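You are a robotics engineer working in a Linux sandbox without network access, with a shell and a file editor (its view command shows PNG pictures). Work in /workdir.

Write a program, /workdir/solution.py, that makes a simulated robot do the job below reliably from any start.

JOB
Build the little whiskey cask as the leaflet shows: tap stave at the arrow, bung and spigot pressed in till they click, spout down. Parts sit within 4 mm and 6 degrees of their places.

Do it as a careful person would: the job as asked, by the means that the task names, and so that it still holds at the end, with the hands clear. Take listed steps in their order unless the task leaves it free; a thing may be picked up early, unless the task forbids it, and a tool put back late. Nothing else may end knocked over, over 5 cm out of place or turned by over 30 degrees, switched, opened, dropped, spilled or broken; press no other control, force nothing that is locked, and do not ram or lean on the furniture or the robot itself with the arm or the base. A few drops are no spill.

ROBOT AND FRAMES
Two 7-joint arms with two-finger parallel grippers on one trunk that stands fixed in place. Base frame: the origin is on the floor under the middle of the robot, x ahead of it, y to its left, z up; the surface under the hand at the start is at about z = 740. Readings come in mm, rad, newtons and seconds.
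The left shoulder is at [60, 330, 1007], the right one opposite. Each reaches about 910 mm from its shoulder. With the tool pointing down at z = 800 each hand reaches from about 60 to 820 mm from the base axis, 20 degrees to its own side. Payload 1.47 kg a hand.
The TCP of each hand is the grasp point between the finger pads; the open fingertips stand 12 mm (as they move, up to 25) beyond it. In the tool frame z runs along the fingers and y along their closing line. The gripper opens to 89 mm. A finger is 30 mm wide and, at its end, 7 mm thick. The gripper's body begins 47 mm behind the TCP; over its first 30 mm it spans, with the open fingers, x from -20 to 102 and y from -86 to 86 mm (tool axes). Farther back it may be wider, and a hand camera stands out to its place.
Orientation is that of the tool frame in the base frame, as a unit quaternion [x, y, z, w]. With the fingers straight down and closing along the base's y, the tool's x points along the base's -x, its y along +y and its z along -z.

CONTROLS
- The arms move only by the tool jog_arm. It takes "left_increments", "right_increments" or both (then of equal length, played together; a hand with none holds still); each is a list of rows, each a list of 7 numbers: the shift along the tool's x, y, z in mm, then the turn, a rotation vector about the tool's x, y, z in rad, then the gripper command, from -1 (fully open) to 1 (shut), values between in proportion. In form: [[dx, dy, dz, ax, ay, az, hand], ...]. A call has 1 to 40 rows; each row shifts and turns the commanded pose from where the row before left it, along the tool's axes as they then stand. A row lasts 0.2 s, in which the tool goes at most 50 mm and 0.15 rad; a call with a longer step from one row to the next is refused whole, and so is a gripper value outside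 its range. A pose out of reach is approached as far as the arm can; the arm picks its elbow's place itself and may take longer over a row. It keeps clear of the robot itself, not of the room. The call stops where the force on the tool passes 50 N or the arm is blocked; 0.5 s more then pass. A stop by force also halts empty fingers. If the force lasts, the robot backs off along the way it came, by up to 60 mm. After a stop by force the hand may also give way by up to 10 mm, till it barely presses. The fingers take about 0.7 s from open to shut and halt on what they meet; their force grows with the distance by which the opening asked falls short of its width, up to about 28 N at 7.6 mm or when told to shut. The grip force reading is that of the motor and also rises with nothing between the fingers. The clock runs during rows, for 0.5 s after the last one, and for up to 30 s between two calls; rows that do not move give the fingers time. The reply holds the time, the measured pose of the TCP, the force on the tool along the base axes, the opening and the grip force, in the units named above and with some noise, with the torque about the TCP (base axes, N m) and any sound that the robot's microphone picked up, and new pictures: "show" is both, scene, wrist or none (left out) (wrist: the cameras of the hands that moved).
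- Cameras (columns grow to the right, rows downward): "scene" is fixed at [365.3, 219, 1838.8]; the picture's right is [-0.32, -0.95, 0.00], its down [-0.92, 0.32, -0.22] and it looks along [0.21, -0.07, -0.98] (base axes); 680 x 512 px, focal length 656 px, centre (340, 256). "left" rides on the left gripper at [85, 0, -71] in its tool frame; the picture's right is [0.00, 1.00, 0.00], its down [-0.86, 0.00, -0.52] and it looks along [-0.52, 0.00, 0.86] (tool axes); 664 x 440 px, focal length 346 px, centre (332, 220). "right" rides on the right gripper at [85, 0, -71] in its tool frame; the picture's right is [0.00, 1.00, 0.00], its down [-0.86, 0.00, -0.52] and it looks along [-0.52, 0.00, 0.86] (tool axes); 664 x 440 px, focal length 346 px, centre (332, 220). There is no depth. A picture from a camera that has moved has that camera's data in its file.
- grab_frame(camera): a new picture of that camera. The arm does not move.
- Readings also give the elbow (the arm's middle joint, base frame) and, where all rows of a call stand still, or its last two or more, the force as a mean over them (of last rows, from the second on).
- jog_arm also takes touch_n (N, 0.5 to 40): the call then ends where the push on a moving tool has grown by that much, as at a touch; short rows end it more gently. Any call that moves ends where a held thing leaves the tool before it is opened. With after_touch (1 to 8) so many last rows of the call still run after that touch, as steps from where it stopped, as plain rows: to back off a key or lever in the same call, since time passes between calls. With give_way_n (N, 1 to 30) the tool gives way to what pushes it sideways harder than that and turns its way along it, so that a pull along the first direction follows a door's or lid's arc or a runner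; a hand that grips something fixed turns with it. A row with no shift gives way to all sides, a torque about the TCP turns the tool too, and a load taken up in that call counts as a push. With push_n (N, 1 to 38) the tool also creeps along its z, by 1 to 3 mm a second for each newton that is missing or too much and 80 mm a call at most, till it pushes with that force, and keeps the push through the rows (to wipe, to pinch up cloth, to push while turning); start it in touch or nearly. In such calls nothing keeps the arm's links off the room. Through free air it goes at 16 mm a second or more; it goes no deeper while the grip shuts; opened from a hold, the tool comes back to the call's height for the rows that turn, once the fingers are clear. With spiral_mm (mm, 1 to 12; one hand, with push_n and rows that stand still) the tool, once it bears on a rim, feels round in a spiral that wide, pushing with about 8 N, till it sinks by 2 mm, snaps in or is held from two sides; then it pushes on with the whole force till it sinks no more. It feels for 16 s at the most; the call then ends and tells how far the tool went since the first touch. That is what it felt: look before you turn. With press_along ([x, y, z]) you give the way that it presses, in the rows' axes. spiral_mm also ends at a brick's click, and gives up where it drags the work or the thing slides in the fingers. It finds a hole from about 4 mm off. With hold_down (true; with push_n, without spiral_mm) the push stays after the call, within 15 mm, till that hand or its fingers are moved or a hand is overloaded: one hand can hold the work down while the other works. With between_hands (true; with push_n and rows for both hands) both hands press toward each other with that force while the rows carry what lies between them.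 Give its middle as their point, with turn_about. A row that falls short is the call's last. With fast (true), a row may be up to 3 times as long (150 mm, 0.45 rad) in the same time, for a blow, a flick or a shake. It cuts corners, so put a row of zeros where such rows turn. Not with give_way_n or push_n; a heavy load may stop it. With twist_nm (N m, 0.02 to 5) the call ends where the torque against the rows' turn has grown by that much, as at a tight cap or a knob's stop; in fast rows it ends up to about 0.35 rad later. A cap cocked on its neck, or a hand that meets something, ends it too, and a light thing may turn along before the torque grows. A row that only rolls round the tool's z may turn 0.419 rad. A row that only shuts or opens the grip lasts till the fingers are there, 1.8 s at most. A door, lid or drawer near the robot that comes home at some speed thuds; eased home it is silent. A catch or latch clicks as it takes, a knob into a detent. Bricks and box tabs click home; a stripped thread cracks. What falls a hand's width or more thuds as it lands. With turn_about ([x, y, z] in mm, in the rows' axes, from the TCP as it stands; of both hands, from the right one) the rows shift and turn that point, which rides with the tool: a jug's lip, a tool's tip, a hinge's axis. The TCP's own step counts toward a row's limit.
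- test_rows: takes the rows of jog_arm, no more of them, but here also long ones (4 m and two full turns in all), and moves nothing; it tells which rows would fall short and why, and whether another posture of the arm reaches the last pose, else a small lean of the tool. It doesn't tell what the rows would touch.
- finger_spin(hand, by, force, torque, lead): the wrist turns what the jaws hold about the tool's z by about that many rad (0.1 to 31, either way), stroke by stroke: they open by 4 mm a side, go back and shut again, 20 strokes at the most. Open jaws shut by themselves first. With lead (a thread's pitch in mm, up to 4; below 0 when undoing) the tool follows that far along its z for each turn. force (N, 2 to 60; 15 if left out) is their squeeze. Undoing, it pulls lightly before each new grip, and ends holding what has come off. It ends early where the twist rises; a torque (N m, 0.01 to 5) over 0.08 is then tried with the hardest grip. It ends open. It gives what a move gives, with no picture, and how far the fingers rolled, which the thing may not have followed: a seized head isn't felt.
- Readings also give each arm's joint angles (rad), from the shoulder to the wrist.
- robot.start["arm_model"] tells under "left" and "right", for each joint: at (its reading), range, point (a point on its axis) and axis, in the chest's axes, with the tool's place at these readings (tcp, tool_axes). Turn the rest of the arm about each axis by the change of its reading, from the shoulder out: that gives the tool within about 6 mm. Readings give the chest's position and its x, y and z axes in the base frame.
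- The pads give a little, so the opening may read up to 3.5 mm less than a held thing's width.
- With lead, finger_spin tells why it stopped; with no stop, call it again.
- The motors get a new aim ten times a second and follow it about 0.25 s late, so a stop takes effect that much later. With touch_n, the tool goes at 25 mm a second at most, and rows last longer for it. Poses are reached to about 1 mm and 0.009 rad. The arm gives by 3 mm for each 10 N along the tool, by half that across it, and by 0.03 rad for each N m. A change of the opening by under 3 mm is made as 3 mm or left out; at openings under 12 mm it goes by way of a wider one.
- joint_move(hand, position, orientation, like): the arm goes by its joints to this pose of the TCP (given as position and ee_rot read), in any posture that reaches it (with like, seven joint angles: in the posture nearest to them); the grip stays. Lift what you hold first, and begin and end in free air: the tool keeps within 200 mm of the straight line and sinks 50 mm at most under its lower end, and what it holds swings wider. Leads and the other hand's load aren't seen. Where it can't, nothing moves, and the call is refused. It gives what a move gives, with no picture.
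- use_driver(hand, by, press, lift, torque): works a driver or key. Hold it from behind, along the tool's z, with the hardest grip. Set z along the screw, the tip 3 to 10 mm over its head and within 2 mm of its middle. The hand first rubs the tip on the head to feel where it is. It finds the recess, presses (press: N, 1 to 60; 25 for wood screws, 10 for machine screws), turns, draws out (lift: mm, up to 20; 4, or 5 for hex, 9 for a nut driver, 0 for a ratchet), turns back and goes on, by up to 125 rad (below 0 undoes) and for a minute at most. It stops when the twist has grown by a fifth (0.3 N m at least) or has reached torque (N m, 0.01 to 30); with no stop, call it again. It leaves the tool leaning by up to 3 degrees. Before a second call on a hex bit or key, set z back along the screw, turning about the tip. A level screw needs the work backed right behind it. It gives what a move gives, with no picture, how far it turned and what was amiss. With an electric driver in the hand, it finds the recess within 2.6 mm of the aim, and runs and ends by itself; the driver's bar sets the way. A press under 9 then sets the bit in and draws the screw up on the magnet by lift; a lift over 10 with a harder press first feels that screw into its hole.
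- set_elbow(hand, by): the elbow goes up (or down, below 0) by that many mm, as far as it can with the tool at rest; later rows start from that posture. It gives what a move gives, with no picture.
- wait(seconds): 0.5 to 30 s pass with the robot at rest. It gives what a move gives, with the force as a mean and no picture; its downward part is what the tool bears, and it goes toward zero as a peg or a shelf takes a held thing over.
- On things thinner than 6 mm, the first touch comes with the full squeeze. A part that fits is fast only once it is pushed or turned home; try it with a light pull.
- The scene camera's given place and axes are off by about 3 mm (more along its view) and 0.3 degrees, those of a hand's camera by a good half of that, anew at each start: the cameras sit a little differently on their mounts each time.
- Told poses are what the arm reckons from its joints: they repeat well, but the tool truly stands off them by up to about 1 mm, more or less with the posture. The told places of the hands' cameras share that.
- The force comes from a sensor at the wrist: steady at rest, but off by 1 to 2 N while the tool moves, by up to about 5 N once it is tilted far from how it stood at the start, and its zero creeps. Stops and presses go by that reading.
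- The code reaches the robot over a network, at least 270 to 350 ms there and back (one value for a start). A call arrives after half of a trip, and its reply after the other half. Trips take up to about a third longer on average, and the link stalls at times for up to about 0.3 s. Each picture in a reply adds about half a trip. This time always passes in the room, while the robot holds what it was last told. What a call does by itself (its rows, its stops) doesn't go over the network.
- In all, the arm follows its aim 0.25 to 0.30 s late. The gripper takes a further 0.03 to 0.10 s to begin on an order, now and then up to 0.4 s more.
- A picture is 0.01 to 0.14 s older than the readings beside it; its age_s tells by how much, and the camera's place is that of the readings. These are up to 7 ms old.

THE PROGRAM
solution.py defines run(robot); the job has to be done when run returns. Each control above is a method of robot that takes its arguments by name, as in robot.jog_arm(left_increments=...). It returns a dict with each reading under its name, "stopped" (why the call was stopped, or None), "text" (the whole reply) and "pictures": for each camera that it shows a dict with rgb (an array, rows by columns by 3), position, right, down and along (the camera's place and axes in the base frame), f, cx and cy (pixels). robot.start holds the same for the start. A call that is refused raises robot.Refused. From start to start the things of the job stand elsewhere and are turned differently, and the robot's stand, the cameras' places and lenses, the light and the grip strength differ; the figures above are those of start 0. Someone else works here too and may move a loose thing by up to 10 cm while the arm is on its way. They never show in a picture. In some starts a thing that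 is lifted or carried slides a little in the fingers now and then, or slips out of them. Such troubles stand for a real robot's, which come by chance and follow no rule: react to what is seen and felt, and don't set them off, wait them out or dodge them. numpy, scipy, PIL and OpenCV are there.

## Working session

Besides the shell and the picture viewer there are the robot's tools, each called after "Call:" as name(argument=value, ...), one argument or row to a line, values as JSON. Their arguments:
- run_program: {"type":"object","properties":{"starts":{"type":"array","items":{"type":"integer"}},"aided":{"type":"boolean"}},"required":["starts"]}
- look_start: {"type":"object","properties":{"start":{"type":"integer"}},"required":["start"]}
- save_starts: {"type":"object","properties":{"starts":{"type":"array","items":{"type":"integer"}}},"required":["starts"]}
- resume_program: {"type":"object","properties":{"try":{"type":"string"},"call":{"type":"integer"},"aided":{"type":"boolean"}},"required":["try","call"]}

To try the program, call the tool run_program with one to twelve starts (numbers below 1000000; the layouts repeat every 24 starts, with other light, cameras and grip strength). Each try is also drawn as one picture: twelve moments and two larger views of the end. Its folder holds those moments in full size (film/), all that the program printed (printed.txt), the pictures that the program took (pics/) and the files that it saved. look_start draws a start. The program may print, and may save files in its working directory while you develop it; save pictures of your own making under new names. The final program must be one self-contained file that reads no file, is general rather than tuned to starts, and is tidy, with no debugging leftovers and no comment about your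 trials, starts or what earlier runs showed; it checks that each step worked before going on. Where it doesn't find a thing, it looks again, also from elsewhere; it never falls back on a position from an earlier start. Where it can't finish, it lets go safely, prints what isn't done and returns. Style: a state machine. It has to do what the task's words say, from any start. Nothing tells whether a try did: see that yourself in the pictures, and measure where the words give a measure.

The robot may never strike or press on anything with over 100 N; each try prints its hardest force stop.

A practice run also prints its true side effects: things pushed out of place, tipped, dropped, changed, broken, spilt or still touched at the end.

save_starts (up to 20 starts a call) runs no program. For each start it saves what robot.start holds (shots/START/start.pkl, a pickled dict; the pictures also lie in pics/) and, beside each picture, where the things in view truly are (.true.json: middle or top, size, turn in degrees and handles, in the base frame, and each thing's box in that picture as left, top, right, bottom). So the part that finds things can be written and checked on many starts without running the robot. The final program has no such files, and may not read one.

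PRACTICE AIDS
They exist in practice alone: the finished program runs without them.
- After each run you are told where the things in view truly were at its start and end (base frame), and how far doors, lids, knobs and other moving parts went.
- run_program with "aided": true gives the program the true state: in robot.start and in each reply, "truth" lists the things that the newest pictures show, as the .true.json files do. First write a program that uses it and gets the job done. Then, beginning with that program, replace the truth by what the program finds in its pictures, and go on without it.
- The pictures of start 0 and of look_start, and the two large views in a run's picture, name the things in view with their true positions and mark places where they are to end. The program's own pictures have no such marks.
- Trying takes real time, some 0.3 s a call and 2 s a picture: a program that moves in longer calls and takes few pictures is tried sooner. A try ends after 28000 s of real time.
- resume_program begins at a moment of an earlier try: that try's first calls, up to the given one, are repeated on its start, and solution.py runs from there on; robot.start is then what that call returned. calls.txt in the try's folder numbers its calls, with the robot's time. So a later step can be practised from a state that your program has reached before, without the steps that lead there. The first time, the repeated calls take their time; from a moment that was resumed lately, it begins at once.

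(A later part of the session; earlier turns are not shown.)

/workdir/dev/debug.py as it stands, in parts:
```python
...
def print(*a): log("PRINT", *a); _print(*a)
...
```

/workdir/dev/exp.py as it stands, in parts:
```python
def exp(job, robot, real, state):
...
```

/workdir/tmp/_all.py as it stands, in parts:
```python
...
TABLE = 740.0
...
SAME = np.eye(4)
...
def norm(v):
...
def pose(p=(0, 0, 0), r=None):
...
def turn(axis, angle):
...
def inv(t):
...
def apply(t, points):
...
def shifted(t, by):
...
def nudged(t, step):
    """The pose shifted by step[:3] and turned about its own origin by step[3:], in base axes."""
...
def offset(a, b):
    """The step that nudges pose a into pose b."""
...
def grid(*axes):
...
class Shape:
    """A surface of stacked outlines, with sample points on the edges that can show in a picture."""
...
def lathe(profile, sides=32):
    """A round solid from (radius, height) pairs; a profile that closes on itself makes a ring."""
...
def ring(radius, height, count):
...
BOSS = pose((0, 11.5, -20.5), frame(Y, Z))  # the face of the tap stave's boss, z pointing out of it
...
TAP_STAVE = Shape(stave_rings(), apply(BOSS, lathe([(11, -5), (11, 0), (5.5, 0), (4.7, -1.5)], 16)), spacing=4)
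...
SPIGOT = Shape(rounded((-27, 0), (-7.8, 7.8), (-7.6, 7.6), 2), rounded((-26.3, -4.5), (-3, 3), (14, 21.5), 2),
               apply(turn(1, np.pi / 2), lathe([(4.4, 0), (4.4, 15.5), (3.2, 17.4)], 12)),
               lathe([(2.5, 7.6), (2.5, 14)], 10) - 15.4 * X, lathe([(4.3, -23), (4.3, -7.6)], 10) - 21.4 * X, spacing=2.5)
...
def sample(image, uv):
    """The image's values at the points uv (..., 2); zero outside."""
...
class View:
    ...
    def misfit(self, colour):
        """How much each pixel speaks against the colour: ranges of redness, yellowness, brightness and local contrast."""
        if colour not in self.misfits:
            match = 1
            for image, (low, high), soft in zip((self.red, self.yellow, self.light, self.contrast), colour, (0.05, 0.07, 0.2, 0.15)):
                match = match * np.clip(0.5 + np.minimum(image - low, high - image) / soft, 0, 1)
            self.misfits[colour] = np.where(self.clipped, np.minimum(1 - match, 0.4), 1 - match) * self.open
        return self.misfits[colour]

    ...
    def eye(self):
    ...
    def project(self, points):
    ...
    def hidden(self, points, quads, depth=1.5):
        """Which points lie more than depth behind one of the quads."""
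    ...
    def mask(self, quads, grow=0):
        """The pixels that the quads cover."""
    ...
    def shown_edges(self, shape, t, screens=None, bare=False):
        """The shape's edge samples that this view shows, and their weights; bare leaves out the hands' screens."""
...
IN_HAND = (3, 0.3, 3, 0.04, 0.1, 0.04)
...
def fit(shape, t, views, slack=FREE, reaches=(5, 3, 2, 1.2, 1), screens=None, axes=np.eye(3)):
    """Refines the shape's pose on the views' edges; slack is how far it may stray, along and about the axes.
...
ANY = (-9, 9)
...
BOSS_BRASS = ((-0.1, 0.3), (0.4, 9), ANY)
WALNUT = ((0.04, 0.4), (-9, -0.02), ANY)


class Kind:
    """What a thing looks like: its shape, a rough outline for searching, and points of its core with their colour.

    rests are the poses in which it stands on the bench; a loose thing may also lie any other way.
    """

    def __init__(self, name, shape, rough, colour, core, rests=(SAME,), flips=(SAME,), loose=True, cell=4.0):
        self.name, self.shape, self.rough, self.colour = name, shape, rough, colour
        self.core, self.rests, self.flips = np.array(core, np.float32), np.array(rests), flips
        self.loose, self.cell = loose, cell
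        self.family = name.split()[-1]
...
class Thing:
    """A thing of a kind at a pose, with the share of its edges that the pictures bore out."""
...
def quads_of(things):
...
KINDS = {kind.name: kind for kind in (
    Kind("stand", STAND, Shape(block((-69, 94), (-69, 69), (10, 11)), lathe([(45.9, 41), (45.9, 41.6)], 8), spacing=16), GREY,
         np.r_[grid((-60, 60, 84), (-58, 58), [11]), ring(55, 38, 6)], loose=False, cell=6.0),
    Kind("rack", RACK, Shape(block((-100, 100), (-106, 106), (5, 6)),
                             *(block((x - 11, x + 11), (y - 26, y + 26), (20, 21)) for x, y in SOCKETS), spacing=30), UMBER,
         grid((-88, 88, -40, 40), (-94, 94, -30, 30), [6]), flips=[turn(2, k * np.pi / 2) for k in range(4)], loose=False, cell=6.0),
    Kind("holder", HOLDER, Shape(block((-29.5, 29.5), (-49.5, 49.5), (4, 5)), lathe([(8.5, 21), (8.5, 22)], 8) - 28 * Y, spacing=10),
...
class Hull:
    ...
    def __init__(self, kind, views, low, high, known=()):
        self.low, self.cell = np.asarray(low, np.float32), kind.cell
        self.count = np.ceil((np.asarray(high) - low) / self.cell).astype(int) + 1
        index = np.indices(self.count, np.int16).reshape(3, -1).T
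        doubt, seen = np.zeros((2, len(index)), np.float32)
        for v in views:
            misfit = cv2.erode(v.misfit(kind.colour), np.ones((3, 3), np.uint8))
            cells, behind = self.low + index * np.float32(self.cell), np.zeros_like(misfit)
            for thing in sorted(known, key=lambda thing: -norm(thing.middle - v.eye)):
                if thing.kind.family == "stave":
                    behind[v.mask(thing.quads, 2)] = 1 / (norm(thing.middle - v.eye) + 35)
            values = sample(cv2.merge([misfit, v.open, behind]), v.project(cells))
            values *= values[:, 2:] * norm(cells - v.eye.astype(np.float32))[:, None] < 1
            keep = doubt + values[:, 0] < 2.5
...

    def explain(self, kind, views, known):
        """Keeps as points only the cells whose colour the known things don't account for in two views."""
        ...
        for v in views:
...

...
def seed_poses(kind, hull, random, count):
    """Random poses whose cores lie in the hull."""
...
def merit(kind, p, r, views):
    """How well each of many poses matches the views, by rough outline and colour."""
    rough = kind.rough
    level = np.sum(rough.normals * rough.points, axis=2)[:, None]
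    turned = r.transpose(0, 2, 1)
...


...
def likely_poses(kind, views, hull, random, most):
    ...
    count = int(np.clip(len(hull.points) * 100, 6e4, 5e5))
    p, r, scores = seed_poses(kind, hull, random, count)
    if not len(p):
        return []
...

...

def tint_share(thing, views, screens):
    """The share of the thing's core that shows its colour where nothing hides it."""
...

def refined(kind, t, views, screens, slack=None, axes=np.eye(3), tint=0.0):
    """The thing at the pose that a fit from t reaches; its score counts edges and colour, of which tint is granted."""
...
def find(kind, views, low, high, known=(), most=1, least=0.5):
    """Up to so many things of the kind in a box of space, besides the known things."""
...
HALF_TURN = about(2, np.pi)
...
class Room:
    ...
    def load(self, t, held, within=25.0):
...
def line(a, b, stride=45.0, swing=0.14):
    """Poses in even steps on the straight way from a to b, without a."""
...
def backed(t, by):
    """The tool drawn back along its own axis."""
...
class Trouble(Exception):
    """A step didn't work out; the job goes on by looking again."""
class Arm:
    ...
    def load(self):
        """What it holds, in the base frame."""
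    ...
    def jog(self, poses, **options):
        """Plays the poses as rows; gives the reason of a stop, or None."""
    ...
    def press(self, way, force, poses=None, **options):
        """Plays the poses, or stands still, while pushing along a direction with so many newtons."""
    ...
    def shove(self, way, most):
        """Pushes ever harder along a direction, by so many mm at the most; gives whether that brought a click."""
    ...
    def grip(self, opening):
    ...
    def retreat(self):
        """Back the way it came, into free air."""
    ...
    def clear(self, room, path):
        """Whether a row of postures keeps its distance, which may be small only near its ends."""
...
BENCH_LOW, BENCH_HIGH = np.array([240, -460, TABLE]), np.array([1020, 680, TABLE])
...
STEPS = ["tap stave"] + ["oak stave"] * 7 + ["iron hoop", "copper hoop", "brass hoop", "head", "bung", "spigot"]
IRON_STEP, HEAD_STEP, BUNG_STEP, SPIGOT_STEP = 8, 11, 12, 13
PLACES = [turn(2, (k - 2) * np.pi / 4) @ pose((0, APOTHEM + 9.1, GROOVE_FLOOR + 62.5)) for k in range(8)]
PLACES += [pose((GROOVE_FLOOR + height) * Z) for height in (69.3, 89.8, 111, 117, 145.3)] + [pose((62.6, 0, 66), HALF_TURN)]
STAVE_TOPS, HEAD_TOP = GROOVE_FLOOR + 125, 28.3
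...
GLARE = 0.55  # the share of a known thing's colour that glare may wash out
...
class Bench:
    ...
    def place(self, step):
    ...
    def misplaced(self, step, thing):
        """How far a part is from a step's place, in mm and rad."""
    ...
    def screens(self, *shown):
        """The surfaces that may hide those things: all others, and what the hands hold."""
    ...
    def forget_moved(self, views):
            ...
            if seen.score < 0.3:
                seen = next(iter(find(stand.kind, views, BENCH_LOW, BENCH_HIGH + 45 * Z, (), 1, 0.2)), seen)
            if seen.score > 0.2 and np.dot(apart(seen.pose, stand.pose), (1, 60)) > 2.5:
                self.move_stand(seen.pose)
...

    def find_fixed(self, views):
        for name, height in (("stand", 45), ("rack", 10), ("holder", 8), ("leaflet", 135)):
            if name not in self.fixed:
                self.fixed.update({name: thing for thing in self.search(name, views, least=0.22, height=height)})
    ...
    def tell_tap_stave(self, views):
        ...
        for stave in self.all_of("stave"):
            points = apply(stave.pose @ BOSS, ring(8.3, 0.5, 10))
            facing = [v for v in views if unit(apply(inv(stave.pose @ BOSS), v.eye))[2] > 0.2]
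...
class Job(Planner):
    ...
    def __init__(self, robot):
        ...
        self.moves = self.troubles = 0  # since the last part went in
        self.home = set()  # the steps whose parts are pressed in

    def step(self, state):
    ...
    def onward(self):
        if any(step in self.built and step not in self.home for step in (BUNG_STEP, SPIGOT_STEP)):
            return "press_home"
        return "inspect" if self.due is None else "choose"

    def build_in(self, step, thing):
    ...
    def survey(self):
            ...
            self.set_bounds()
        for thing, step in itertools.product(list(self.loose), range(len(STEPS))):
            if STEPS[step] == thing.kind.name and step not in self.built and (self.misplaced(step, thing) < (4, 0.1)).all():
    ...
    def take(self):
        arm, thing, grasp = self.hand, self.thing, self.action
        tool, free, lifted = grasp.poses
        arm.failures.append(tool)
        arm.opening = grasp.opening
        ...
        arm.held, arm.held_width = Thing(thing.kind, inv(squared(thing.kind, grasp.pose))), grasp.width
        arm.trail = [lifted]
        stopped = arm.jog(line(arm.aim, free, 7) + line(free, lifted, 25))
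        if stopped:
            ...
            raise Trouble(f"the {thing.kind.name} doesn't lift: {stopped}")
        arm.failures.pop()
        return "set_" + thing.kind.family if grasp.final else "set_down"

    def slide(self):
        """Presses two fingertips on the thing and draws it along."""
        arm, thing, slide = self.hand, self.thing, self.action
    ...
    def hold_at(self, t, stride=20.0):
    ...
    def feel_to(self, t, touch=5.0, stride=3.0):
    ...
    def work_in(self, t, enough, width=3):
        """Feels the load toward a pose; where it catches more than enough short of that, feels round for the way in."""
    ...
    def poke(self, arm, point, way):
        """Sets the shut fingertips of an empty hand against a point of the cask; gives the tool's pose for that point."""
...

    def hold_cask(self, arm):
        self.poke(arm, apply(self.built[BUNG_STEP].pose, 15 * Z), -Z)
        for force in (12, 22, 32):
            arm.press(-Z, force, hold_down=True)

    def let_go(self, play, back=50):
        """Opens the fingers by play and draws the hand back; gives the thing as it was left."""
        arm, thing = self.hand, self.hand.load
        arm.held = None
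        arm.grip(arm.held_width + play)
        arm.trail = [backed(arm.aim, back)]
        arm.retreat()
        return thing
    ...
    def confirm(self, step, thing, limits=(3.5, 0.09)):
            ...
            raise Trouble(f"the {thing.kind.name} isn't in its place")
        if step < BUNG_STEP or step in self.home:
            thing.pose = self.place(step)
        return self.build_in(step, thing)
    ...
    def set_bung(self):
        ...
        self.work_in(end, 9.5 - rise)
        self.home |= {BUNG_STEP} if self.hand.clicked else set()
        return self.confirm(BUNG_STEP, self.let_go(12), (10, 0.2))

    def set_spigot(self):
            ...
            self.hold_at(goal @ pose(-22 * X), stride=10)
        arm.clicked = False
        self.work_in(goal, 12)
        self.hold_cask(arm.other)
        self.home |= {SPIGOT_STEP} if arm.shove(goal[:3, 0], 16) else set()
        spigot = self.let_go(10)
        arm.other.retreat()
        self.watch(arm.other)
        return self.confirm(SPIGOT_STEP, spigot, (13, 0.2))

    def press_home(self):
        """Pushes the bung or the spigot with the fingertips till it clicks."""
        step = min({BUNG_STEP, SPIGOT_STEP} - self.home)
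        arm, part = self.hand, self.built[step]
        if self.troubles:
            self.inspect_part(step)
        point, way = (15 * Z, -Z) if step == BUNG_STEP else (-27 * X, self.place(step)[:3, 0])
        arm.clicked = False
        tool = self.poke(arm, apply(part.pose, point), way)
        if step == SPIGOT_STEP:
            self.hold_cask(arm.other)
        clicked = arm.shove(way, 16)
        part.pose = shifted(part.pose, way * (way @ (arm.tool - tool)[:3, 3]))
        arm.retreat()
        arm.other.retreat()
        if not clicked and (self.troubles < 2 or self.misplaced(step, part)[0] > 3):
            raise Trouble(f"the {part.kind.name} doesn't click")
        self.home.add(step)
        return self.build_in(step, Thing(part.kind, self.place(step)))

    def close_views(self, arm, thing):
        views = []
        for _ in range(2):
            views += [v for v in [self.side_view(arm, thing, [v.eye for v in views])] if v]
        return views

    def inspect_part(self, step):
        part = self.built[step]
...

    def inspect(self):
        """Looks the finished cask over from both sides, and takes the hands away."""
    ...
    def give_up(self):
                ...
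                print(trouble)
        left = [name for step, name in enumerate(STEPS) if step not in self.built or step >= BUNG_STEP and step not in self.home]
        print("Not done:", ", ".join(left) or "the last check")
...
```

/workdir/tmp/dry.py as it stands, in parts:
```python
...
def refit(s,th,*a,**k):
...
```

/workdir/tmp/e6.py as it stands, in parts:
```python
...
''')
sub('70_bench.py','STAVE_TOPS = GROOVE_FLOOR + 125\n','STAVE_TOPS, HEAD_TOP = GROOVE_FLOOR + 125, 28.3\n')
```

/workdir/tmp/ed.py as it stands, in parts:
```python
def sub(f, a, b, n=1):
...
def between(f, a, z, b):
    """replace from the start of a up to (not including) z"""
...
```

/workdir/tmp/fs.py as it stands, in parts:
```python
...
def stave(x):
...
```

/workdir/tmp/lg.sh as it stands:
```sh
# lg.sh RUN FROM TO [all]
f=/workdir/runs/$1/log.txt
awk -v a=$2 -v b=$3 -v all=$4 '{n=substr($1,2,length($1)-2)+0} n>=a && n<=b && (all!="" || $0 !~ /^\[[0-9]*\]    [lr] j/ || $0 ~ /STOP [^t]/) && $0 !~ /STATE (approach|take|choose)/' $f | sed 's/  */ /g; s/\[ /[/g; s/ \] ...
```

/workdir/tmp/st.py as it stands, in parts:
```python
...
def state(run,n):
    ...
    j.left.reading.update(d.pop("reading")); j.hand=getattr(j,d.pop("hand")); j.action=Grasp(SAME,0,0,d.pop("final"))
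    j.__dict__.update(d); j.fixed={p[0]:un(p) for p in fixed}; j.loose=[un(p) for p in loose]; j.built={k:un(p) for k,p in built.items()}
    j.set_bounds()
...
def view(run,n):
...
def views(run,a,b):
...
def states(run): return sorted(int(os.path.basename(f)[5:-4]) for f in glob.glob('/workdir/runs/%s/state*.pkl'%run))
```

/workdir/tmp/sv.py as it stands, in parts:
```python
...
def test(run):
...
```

View /workdir/tmp/a.png

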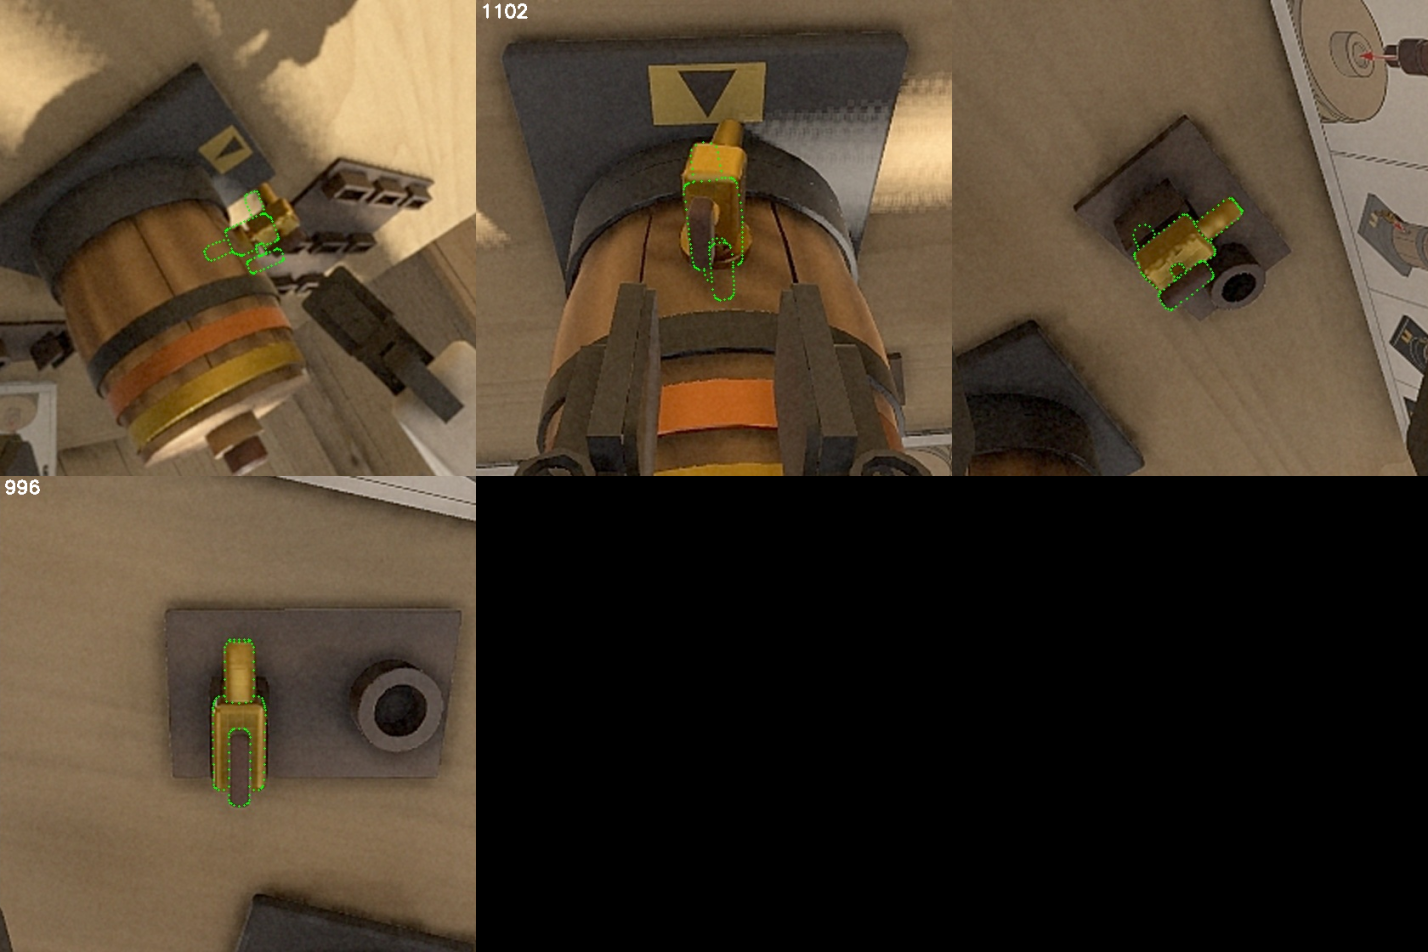

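```bash
cd /workdir; for r in 021_start265 021_start303 022_start318 022_start319; do echo == $r; W=140 bash tmp/lg.sh $r 0 2000 all | sed -n '/STATE set_spigot/,/STATE \(inspect\|recover\)/p' | grep -E " T |feel|heard|since|load|PRINT|CONF" | cut -c1-140 | head -14; done; sed -n '/^SPIGOT/,+4p;/^BOSS/,+2p' src/10_shapes.py; ls runs/022_start319 | grep state | tail -32 | tr '\n' ' '
```

```text
== 021_start265
[862] load 0.67 [-0.2 0. 0.7 -0.4 -1.8 0.5] ERR [1.2 -0.7 0.9]
[867] load 0.66 [-0.1 0. 0.1 0.1 -0.4 -0.1] ERR [2.1 -0.3 0.4]
[870] l jog_ 11 T [503. 60.1 828.9] w 16.0 F [-0.6 0.4 -0.2] t 1386.4 STOP touch
[870] feel left 16.1
[877] r jog_ 12 T [606.7 60.3 949.9] w 0.0 F [-0.3 -0.3 2.4] t 1404.0 STOP touch
[877] feel left 9.5
[887] l jog_ 1 [522.6 59.6 833.1] w 16.0 F [-24.1 5. 8.7] t 1416.0 heard=snap
[898] CONFIRM 13 ok ERR [0.7 -1. -1.8] stand ERR [0.6 -0. -0.2]
== 021_start303
[993] load 0.63 [-1.1 0. 0.6 -0.1 -3.7 0.8] ERR [-0.4 1.2 0.1]
[997] load 0.60 [0.4 0.1 0.9 -0. 0.4 -0.3] ERR [-0.5 0.7 -1.]
[1001] l jog_ 11 T [564.2 133.2 831.8] w 16.1 F [1. -0.5 -0.4] t 1646.0
[1001] feel left 0.8
[1007] r jog_ 13 T [459.7 132.3 945.] w 0.0 F [-0.1 -0.5 1.4] t 1659.6 STOP touch
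[1007] feel left 11.1
[1017] l jog_ 1 [560.2 134.4 833.] w 16.1 F [24.2 -1.9 -10.5] t 1671.7 heard=snap
[1028] CONFIRM 13 ok ERR [-0.4 -1.2 -0.8] stand ERR [-0.3 0.3 -0.2]
== 022_start318
[1133] load 0.63 [0.2 -0.2 1.1 0.8 -1.1 -0.4] ERR [-0.2 -0.4 -0.1]
[1136] load 0.67 [0.4 -0. -0.4 0. 1.9 -0.1] ERR [0.2 -0.9 -0.1]
[1138] l jog_ 11 T [502.2 50.6 829.1] w 16.1 F [0.7 1.2 0.2] t 2260.9 STOP touch
[1138] feel left 14.5
[1139] l jog_ 4 [519.1 50.2 836.4] w 16.1 F [-5.6 1.5 -2.6] t 2279.5 the left tool went since the first touch=[3.0, -0.2, 6.8]
[1145] r jog_ 13 T [603.9 52.2 952.4] w 0.0 F [0.1 0.8 -0.4] t 2292.4 STOP touch
[1145] feel left 12.7
[1156] l jog_ 1 [521.5 49.3 834.3] w 16.1 F [-26.1 6.6 0.4] t 2308.3 heard=snap
[1167] CONFIRM 13 ok ERR [-0.7 -1. -0.8] stand ERR [-1.8 -1. -0.2]
== 022_start319
[1084] load 0.63 [-0.9 -0.1 -0.9 0.4 -2.3 -1.] ERR [-0.9 -1.8 0.3]
[1088] load 0.64 [0.1 -0.2 -0.2 0.1 1.4 0.2] ERR [-1.3 -1.2 0.5]
[1092] l jog_ 12 T [623. 59.9 828.5] w 16.0 F [1.6 0.7 3.4] t 2168.4 stops so far=1, the hardest at 50 N
[1092] feel left 0.8
[1094] PRINT set_spigot: no clear way for the right arm
[1101] load 0.64 [0. -0.1 0. -0.2 -0.5 0.2] ERR [-1.4 -2. 0.2]
[1106] load 0.66 [0.3 -0. -0.1 0.1 0.5 0.] ERR [-0.7 -1.1 0.4]
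[1108] l jog_ 12 T [622.6 59.8 828.7] w 16.0 F [1.9 0.7 3.2] t 2196.9 stops so far=1, the hardest at 50 N
[1108] feel left 0.7
[1110] PRINT set_spigot: no clear way for the right arm
[1117] load 0.64 [-0.3 -0. -0. -0.1 -1.6 0.1] ERR [-1.7 -2.1 0.5]
[1120] load 0.65 [0.3 -0.1 -0.3 0.1 1.2 0.] ERR [-1. -1.1 0.5]
[1122] l jog_ 11 T [621.9 60.1 828.8] w 16.0 F [2.7 0.6 3.] t 2224.5 stops so far=1, the hardest at 50 N
[1122] feel left 0.3
BOSS = pose((0, 11.5, -20.5), frame(Y, Z))  # the face of the tap stave's boss, z pointing out of it
STAVE = Shape(stave_rings(), spacing=4)
TAP_STAVE = Shape(stave_rings(), apply(BOSS, lathe([(11, -5), (11, 0), (5.5, 0), (4.7, -1.5)], 16)), spacing=4)
SPIGOT = Shape(rounded((-27, 0), (-7.8, 7.8), (-7.6, 7.6), 2), rounded((-26.3, -4.5), (-3, 3), (14, 21.5), 2),
               apply(turn(1, np.pi / 2), lathe([(4.4, 0), (4.4, 15.5), (3.2, 17.4)], 12)),
               lathe([(2.5, 7.6), (2.5, 14)], 10) - 15.4 * X, lathe([(4.3, -23), (4.3, -7.6)], 10) - 21.4 * X, spacing=2.5)
LEAFLET = Shape([block((-96, -95), (-210, 210), [4])[0], block((54, 55), (-210, 210), [262])[0]], spacing=10)
# The ends of the open fingers in the tool's frame: a pad and a plate on each side.
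state0983.pkl state0996.pkl state1016.pkl state1029.pkl state1047.pkl state1068.pkl state1080.pkl state1094.pkl state1095.pkl state1110.pkl state1111.pkl state1123.pkl state1124.pkl state1143.pkl state1168.pkl state1180.pkl state1195.pkl state1196.pkl state1212.pkl state1237.pkl state1249.pkl state1263.pkl state1264.pkl state1281.pkl state1293.pkl state1307.pkl state1308.pkl state1313.pkl state1339.pkl state1351.pkl state1368.pkl state1369.pkl 
```

```bash
cd /workdir/tmp; cat > x1.py <<'E'
from st import *
rows=[]
for run,n,s in (('022_start316',1062,1052),('022_start318',1136,None),('022_start319',1088,1080)):
    s=s or [k for k in states(run) if k<n][-1]
    j,st=state(run,s);vs=views(run,n-1,n);held=[v.d for v in vs if v.d['held']][0];t=held['tool']@held['held'][1]
    th=refined(KINDS['spigot'],t,vs,quads_of(j.things),IN_HAND,held['tool'][:3,:3],GLARE)
    seen,share,total=fit(TAP_STAVE,j.place(0),vs,(2,2,1,1e-3,1e-3,.01),screens=np.r_[j.screens(j.built[0]),th.quads])
    goal=seen@inv(j.place(0))@j.place(13)
    boss=Shape(apply(BOSS, lathe([(11, -5), (11, 0), (5.5, 0), (4.7, -1.5)], 16)),spacing=2)
    b,sh,to=fit(boss,seen,vs,(2,2,2,1e-3,1e-3,1e-3),screens=th.quads)
    print(run,'tip in goal frame',apply(inv(goal)@th.pose,17.4*X).round(1),'boss-only shift',offset(seen,b)[:3].round(1),round(sh,2),round(to))
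    ims=[]
    for v in vs:
        c=v.project(apply(goal,-6*X));k=8;h=35
        im=cv2.warpAffine((255*(v.rgb[...,::-1]/255.)**.7).astype(np.uint8),np.array([[k,0,k*(h-c[0])],[0,k,k*(h-c[1])]],float),(2*h*k,2*h*k),flags=cv2.INTER_CUBIC)
        for shape,t,col in ((boss,seen,(255,0,255)),(SPIGOT,th.pose,(0,255,0))):
            kk,w=v.shown_edges(shape,t)
            for p in (v.project(apply(t,shape.points[kk]))-c+h)*k: cv2.circle(im,tuple(np.round(p).astype(int).tolist()),1,col,-1)
        ims.append(im)
    rows.append(np.vstack(ims))
cv2.imwrite('a.png',np.hstack(rows))
E
SEE=1 python3 x1.py
```

```text
022_start316 tip in goal frame [-4.8  0.3 -0.9] boss-only shift [-0.3 -0.1  0.2] 0.62 77
022_start318 tip in goal frame [-5.1  0.3 -0.2] boss-only shift [-0.1  0.1  0.1] 0.7 78
022_start319 tip in goal frame [-4.4  1.4  0.1] boss-only shift [ 1.1 -0.2  0.9] 0.44 70
```

View /workdir/tmp/a.png

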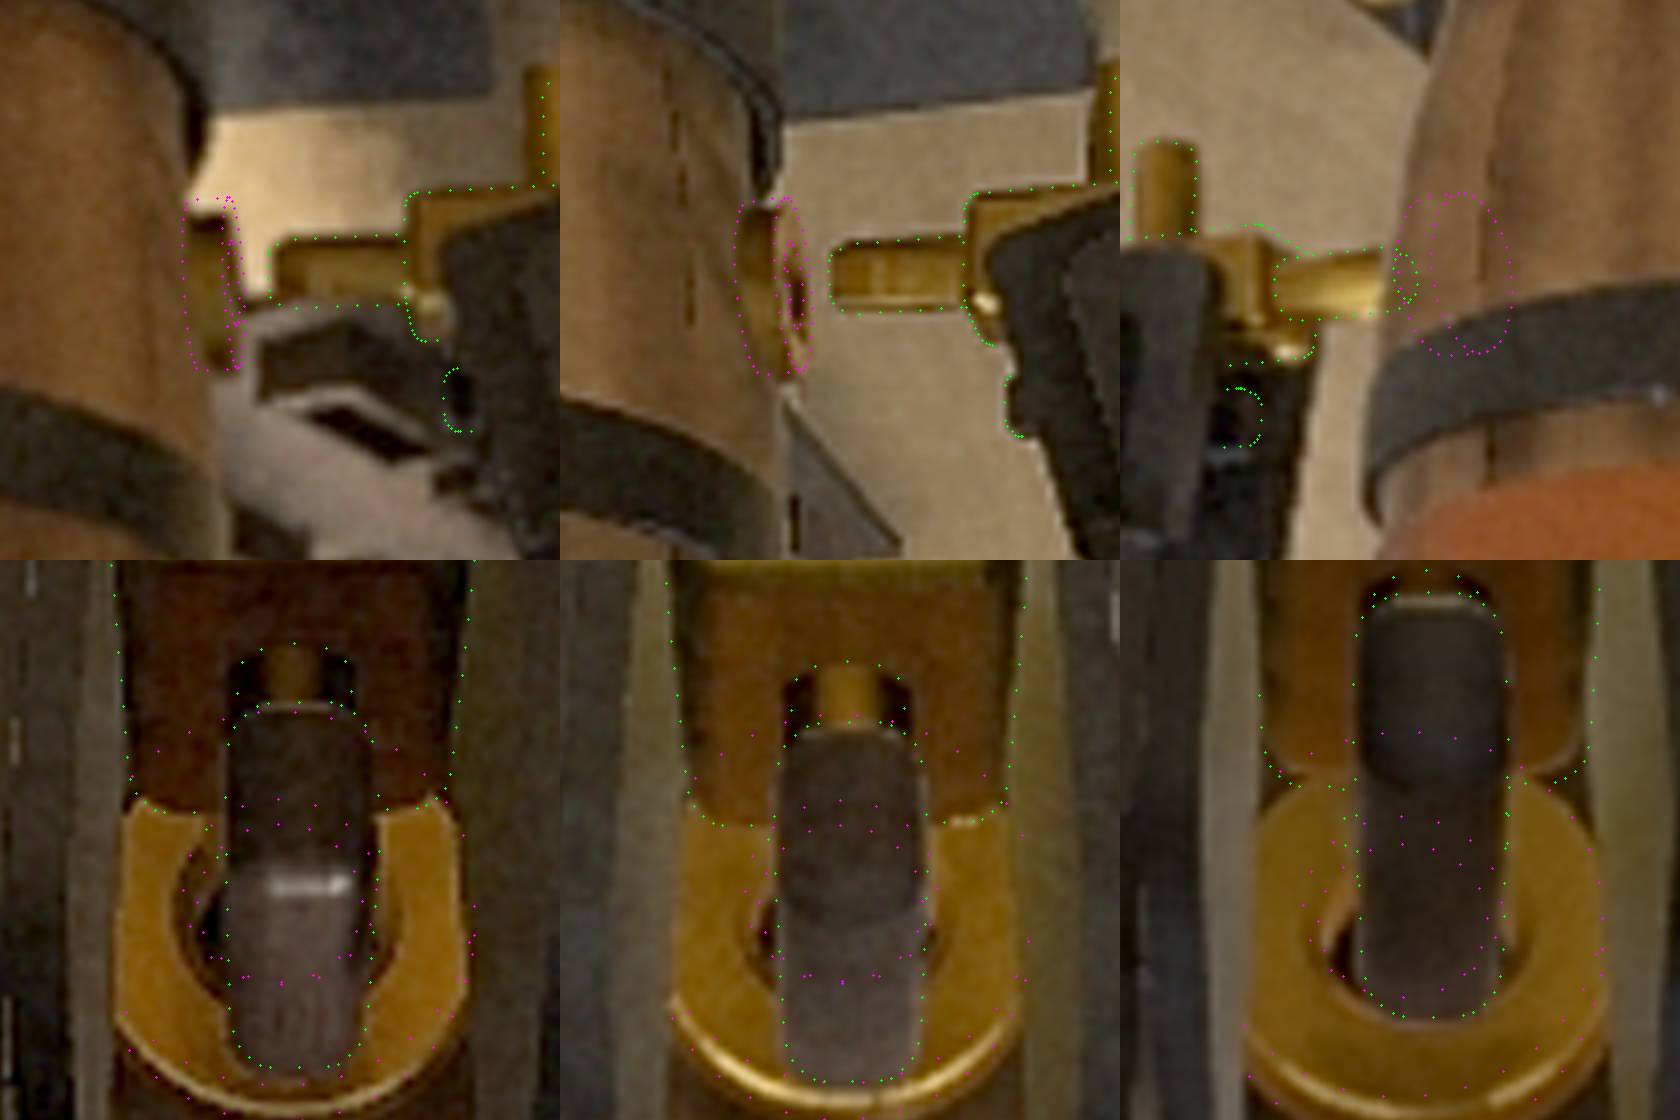

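```bash
cd /workdir/tmp; cat > x2.py <<'E'
from ed import *
sub('10_shapes','BOSS = pose((0, 11.5, -20.5)','BOSS = pose((0, 11.5, -19.3)')
sub('10_shapes','(5.5, 0), (4.7, -1.5)], 16)','(6.8, 0), (4.9, -2)], 16)')
sub('70_bench','pose((62.6, 0, 66), HALF_TURN)','pose((62.6, 0, 67.2), HALF_TURN)')
sub('70_bench','ring(8.3, 0.5, 10)','ring(8.8, 0.5, 10)')
# memory
sub('20_view','''        if colour not in self.misfits:
            match = 1
''','''        if colour not in self.misfits:
            if len(self.misfits) > 3:
                self.misfits.clear()
            match = 1
''')
between('30_find','        index = np.indices(self.count, np.int16)','    def explain(','''        self.values, layers = np.zeros(self.count, np.float32), [self.layers(kind, v, known) for v in views]
        for first in range(0, self.count[0], 16):
            index = np.indices((min(16, self.count[0] - first), *self.count[1:]), np.int16).reshape(3, -1).T + np.int16((first, 0, 0))
            doubt, seen = np.zeros((2, len(index)), np.float32)
            for v, image in zip(views, layers):
                cells = self.low + index * np.float32(self.cell)
                values = sample(image, v.project(cells))
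                values *= values[:, 2:] * norm(cells - v.eye.astype(np.float32))[:, None] < 1
                keep = doubt + values[:, 0] < 2.5
                index, doubt, seen = index[keep], (doubt + values[:, 0])[keep], (seen + values[:, 1])[keep]
            self.values[tuple(index.T)] = np.exp(-doubt * 3 / np.clip(seen, 1, 4)) * (seen > min(2, len(views)) - 0.5)
        self.points = (self.low + np.argwhere(self.values > 0.6) * self.cell).astype(np.float32)
        self.explain(kind, views, known)

    @staticmethod
    def layers(kind, view, known):
        """For each pixel: what speaks against the colour, whether it shows the room, and one over the distance of a known stave."""
        misfit = cv2.erode(view.misfit(kind.colour), np.ones((3, 3), np.uint8))
        behind = np.zeros_like(misfit)
        for thing in sorted(known, key=lambda thing: -norm(thing.middle - view.eye)):
            if thing.kind.family == "stave":
                behind[view.mask(thing.quads, 2)] = 1 / (norm(thing.middle - view.eye) + 35)
        return cv2.merge([misfit, view.open, behind])

''')
sub('30_find','''    p, r, scores = seed_poses(kind, hull, random, count)
''','''    p, r, scores = (np.concatenate(parts) for parts in zip(*(seed_poses(kind, hull, random, count // 6) for _ in range(6))))
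''')
sub('30_find','''    rough = kind.rough
    level =''','''    if len(p) > 1500:
        return np.concatenate([merit(kind, p[k:k + 1500], r[k:k + 1500], views) for k in range(0, len(p), 1500)])
    rough = kind.rough
    level =''')
# stand
sub('30_find','''ring(55, 38, 6)], loose=False, cell=6.0),''','''ring(55, 38, 6)], flips=QUARTERS, loose=False, cell=6.0),''')
sub('30_find','flips=[turn(2, k * np.pi / 2) for k in range(4)], loose=False','flips=QUARTERS, loose=False')
sub('30_find','''WALNUT = (''','''LABEL = ((-0.2, 0.3), (0.12, 9), ANY)
WALNUT = (''')
sub('30_find','''

class Kind:''','''QUARTERS = [turn(2, k * np.pi / 2) for k in range(4)]


class Kind:''')
sub('70_bench','''    def find_fixed(self, views):
        for name, height in (("stand", 45), ("rack", 10), ("holder", 8), ("leaflet", 135)):
''','''    def find_stand(self, views):
        """The stand, turned so that its x axis points to the arrow's yellow label; or None."""
        label = grid((72, 78, 84), (-13, 13), [11])
        for stand in find(KINDS["stand"], views, BENCH_LOW, BENCH_HIGH + 45 * Z, (), 2, 0.22):
            screens = quads_of(self.loose)
            shares = [colour_share(LABEL, apply(stand.pose @ quarter, label), views, screens) for quarter in QUARTERS]
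            if np.argmax(shares) == 0 and shares[0] > 0.2:
                return stand
        return None

    def find_fixed(self, views):
        stand = None if "stand" in self.fixed else self.find_stand(views)
        self.fixed.update({"stand": stand} if stand else {})
        for name, height in (("rack", 10), ("holder", 8), ("leaflet", 135)):
''')
sub('70_bench','''                seen = next(iter(find(stand.kind, views, BENCH_LOW, BENCH_HIGH + 45 * Z, (), 1, 0.2)), seen)
''','''                seen = self.find_stand(views) or seen
''')
between('30_find','def tint_share(','def refined(','''def colour_share(colour, points, views, screens):
    """The share of the points that show the colour where nothing hides them."""
    misfit = seen = 0.0
    for v in views:
        uv = v.project(points[~v.hidden(points, screens)])
        misfit += sample(v.misfit(colour), uv).sum()
        seen += sample(v.open, uv).sum()
    return 1 - (misfit + 0.5) / (seen + 0.5)


''')
sub('30_find','tint_share(thing, views, screens)','colour_share(kind.colour, thing.core, views, screens)')
# lifting
between('80_job','        arm.trail = [lifted]\n','        arm.failures.pop()','''        if not self.lift(thing, *grasp.poses):
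            arm.held = None
            arm.grip(grasp.opening)
            arm.trail = [backed(arm.tool, 75)]
            raise Trouble(f"the {thing.kind.name} doesn't come free")
''')
sub('80_job','        tool, free, lifted = grasp.poses\n','        tool = grasp.poses[0]\n')
sub('80_job','''    def slide(self):
''','''    def lift(self, thing, tool, free, lifted):
        """Lifts the load, and gives whether it came alone; a stave that leans in a socket is stood up first, or it jams there."""
        arm, rest = self.hand, self.hand.force[2]
        foot = pose(apply(thing.pose, -55 * Z))
        socketed = thing.kind.family == "stave" and thing.tilt < 0.2 and foot[2, 3] > TABLE + 10.5
        for share in (0.7, 1.2, 0.3) if socketed else (0,):
            motion = foot @ nudged(SAME, np.r_[0, 0, 0, share * np.cross(thing.pose[:3, 2], Z)]) @ inv(foot)
            arm.trail = [lifted, motion @ free]
            for poses in (line(arm.aim, motion @ tool, 3) + line(motion @ tool, motion @ free, 6), line(motion @ free, lifted, 25)):
                if arm.jog(poses) or rest - arm.force[2] > 2.2:
                    arm.jog(line(arm.aim, motion @ tool, 6))
                    break
            else:
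                return True
        return False

    def slide(self):
''')
# spigot
between('80_job','    def hold_cask(','    def let_go(','''    def hold_cask(self, arm):
        """Presses the cask down by its bung; where the other arm bars that, stands behind it as a stop."""
        try:
            self.poke(arm, apply(self.built[BUNG_STEP].pose, 15 * Z), -Z)
        except Trouble:
            arm.retreat()
            self.poke(arm, apply(self.place(IRON_STEP), (-60.5, 0, 6)), self.stand[:3, 0])
        else:
            for force in (12, 22, 32):
                arm.press(-Z, force, hold_down=True)

''')
between('80_job','        arm.clicked = False\n        self.work_in(goal, 12)','    def close_views(','''        arm.clicked = False
        for aside in [np.zeros(3), *ring(1.4, 0, 6), *ring(2.6, 0, 9)]:
            aim = goal @ pose((0, aside[1], aside[0]))
            self.hold_at(aim @ pose(-21 * X), stride=5)
            if self.feel_to(aim, touch=4, stride=2) < 11:
                break
        else:
            raise Trouble("the spigot doesn't find its hole")
        self.hold_cask(arm.other)
        if not arm.shove(goal[:3, 0], 22):
            raise Trouble("the spigot doesn't click")
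        self.built[SPIGOT_STEP] = Thing(arm.held.kind, self.place(SPIGOT_STEP))
        self.let_go(10)
        arm.other.retreat()
        return self.onward()

    def press_bung(self):
        """Pushes the bung down with the fingertips till it clicks."""
        arm, bung = self.hand, self.built[BUNG_STEP]
        if self.troubles and (not self.refit(bung, self.close_views(arm, bung), 0.3) or self.misplaced(BUNG_STEP, bung)[0] > 16):
            del self.built[BUNG_STEP]
            raise Trouble("the bung is no longer in its hole")
        arm.clicked = False
        tool = self.poke(arm, apply(bung.pose, 15 * Z), -Z)
        clicked = arm.shove(-Z, 16)
        bung.pose = shifted(bung.pose, Z * (arm.tool - tool)[2, 3])
        arm.retreat()
        if not clicked and (self.troubles < 2 or self.misplaced(BUNG_STEP, bung)[0] > 3):
            raise Trouble("the bung doesn't click")
        self.bung_home = True
        return self.build_in(BUNG_STEP, Thing(bung.kind, self.place(BUNG_STEP)))

''')
between('80_job','    def inspect_part(','    def inspect(self)','')
sub('80_job','''        self.home = set()  # the steps whose parts are pressed in
''','''        self.bung_home = False
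''')
sub('80_job','''        if any(step in self.built and step not in self.home for step in (BUNG_STEP, SPIGOT_STEP)):
            return "press_home"
''','''        if BUNG_STEP in self.built and not self.bung_home:
            return "press_bung"
''')
sub('80_job','''        if step < BUNG_STEP or step in self.home:
''','''        if step < BUNG_STEP or self.bung_home:
''')
sub('80_job','''        self.home |= {BUNG_STEP} if self.hand.clicked else set()
''','''        self.bung_home = self.hand.clicked
''')
sub('80_job','if step not in self.built or step >= BUNG_STEP and step not in self.home]','if step not in self.built or step == BUNG_STEP and not self.bung_home]')
sub('80_job','itertools.product(list(self.loose), range(len(STEPS)))','itertools.product(list(self.loose), range(SPIGOT_STEP))')
E
python3 x2.py; grep -n "home" ../dev/debug.py dry.py | cut -c1-220; cat > x1.py <<'E'
from sv import *
import resource
for r in ('022_start315','022_start323'): test(r)
print(resource.getrusage(0).ru_maxrss//1024)
E
SEE=1 python3 x1.py
```

```text
../dev/debug.py:107:KEEP = ("bounds", "side", "strays", "surveys", "calibrated", "moves", "troubles", "home")
dry.py:20:        if s.state in('press_home','set_spigot') and len(k[a.side+'_increments'])==1 and abs(norm(np.array(k[a.side+'_increments'][0][:3]))-2)<1e-3: return dict(heard='snap',stopped=None)
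dry.py:35:    if s.left.robot.state in('set_bung','press_home','set_spigot'):
dry.py:75:    while state not in('done','inspect') and len(j.built)+len(j.home)<last+max(0,last-12):
dry.py:85:            if state=='press_home': j.home|={k for k in(12,13) if k in j.built}
022 315  st56 ra45 ho60 le66 he75 ir73 co72 br76 sp61 bu58 71 ta67 66 68 63 54 61 55  39s
022 323  st59 ra38 ho51 le45 he65 ir63 co69 br73 sp71 bu61 73 66 66 71 68 ta63 69 67  36s
376
```

```bash
cd /workdir; sed -i 's/"troubles", "home")/"troubles", "bung_home")/' dev/debug.py; sed -i "s/'press_home'/'press_bung'/g; s/len(j.built)+len(j.home)<last+max(0,last-12)/(len(j.built)<last or state=='press_bung')/; s/j.home|={k for k in(12,13) if k in j.built}/j.bung_home=True/" tmp/dry.py; sed -i 's/j.__dict__.update(d);/j.__dict__.update(d); j.bung_home=d.get("bung_home",12 in built);/' tmp/st.py; bash tmp/sm.sh 022_start322 | tail -20 | cut -c1-150 | grep -v "didn't slide"; W=170 bash tmp/lg.sh 022_start322 500 900 | grep -E "TAKE|refit oak stave False|feel" | tail -16| cut -c1-130; ls runs/022_start322 | grep refit | tail -14 | tr '\n' ' '
```

```text
 262:L(483,291 t90 c5)~ 293:L(420,280 c1) =>4 327:L(323,160 t89 c4)~ 357:L(419,278 c1) =>5 386:L(839,399 t91 c8)~ 413:L(421,278 t90 c4)~ 444:L(420,278
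 531:L(608,247 t90 c0)S 548:L(610,247 t90 c0)S
 599:L(611,247 t90 c1)S
 638:L(611,247 t90 c1)S
 678:L(609,248 t90 c34)~
  [685] take: the oak stave isn't between the fingers as it should be
 720:L(617,249 t90 c1)S
 760:L(618,249 t90 c1)S
 800:L(618,249 t90 c1)S
 842:L(618,250 t91 c2)S
  [854] Not done: oak stave, iron hoop, copper hoop, brass hoop, head, bung, spigot
  [854] END done built 7 real 2248
[644] feel left 6.9
[650] refit oak stave False 0.72 [605.2 316. 748.6] tilt 90.3 [0. 0. 0. 0. 0. 0.] ERR [-44.8 30. -1.4]
[678] TAKE left oak stave [609. 248. 753.] tilt 90 cost 34.2 final 0 width 34.8 open 39.8 at [0. -33.9 9.9] way [0. 0.77 0.64] dow
[683] feel left -0.2
[720] TAKE left oak stave [617. 249. 755.] tilt 90 cost 1.3 SLIDE [-2.9 110. 0. 0. 0. 0.]
[726] feel left 5.8
[732] refit oak stave False 0.68 [613.7 360. 745.9] tilt 90.3 [0. 0. 0. 0. 0. 0.] ERR [-37.3 74. -4.1]
[760] TAKE left oak stave [618. 249. 754.] tilt 90 cost 1.3 SLIDE [-3.2 110. 0. 0. 0. 0.]
[766] feel left 6.2
[772] refit oak stave False 0.67 [613.8 359.6 743.8] tilt 89.8 [0. 0. 0. 0. 0. 0.] ERR [-37.2 73.6 -6.2]
[800] TAKE left oak stave [618. 249. 754.] tilt 90 cost 1.6 SLIDE [-3. 110. 0. 0. 0. 0.]
[804] feel left 6.5
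[810] refit oak stave False 0.65 [614.8 359.1 743.5] tilt 89.7 [0. 0. 0. 0. 0. 0.] ERR [-36.2 73.1 -6.5]
[842] TAKE left oak stave [618. 250. 755.] tilt 91 cost 2.2 SLIDE [-16.6 -30.8 0. 0. 0. 0.]
[847] feel left 5.4
[853] refit oak stave False 0.61 [600.6 219.6 754.2] tilt 90.7 [0. 0. 0. 0. 0. 0.] ERR [-12.4 -21.4 0.2]
d609_refit.jpg d638_refit.jpg d650_refit.jpg d678_refit.jpg d718_refit.jpg d720_refit.jpg d732_refit.jpg d760_refit.jpg d772_refit.jpg d800_refit.jpg d810_refit.jpg d839_refit.jpg d842_refit.jpg d853_refit.jpg 
```

```bash
cd /workdir; W=170 bash tmp/lg.sh 022_start322 500 640 | grep -E "TAKE" | cut -c1-130; python3 - <<'E'
import cv2,numpy as np,pickle,glob,os
def v(run,n): return (255*(cv2.imdecode(pickle.load(open('runs/%s/v%03d.pkl'%(run,n),'rb'))['png'],1)[...,::-1]/255.)**.7).astype(np.uint8)
def have(run): return sorted(int(os.path.basename(f)[1:-4]) for f in glob.glob('runs/%s/v*.pkl'%run))
h=have('022_start320');print(h[-11:])
a=np.hstack([v('022_start322',n) for n in (531,718)]);b=np.hstack([v('022_start320',n) for n in (h[-4],h[-3])])
cv2.imwrite('tmp/a.png',np.vstack([a,b]))
E
```

```text
[531] TAKE left oak stave [608. 247. 753.] tilt 90 cost 0.5 SLIDE [6.7 12.3 0. 0. 0. 0.]
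[548] TAKE left oak stave [610. 247. 754.] tilt 90 cost 0.7 SLIDE [-2.8 110. 0. 0. 0. 0.]
[599] TAKE left oak stave [611. 247. 755.] tilt 90 cost 1.1 SLIDE [-4.9 109.9 0. 0. 0. 0.]
[638] TAKE left oak stave [611. 247. 753.] tilt 90 cost 1.1 SLIDE [-4.9 69.8 0. 0. 0. 0.]
[573, 575, 577, 579, 581, 584, 586, 588, 590, 592, 594]
```

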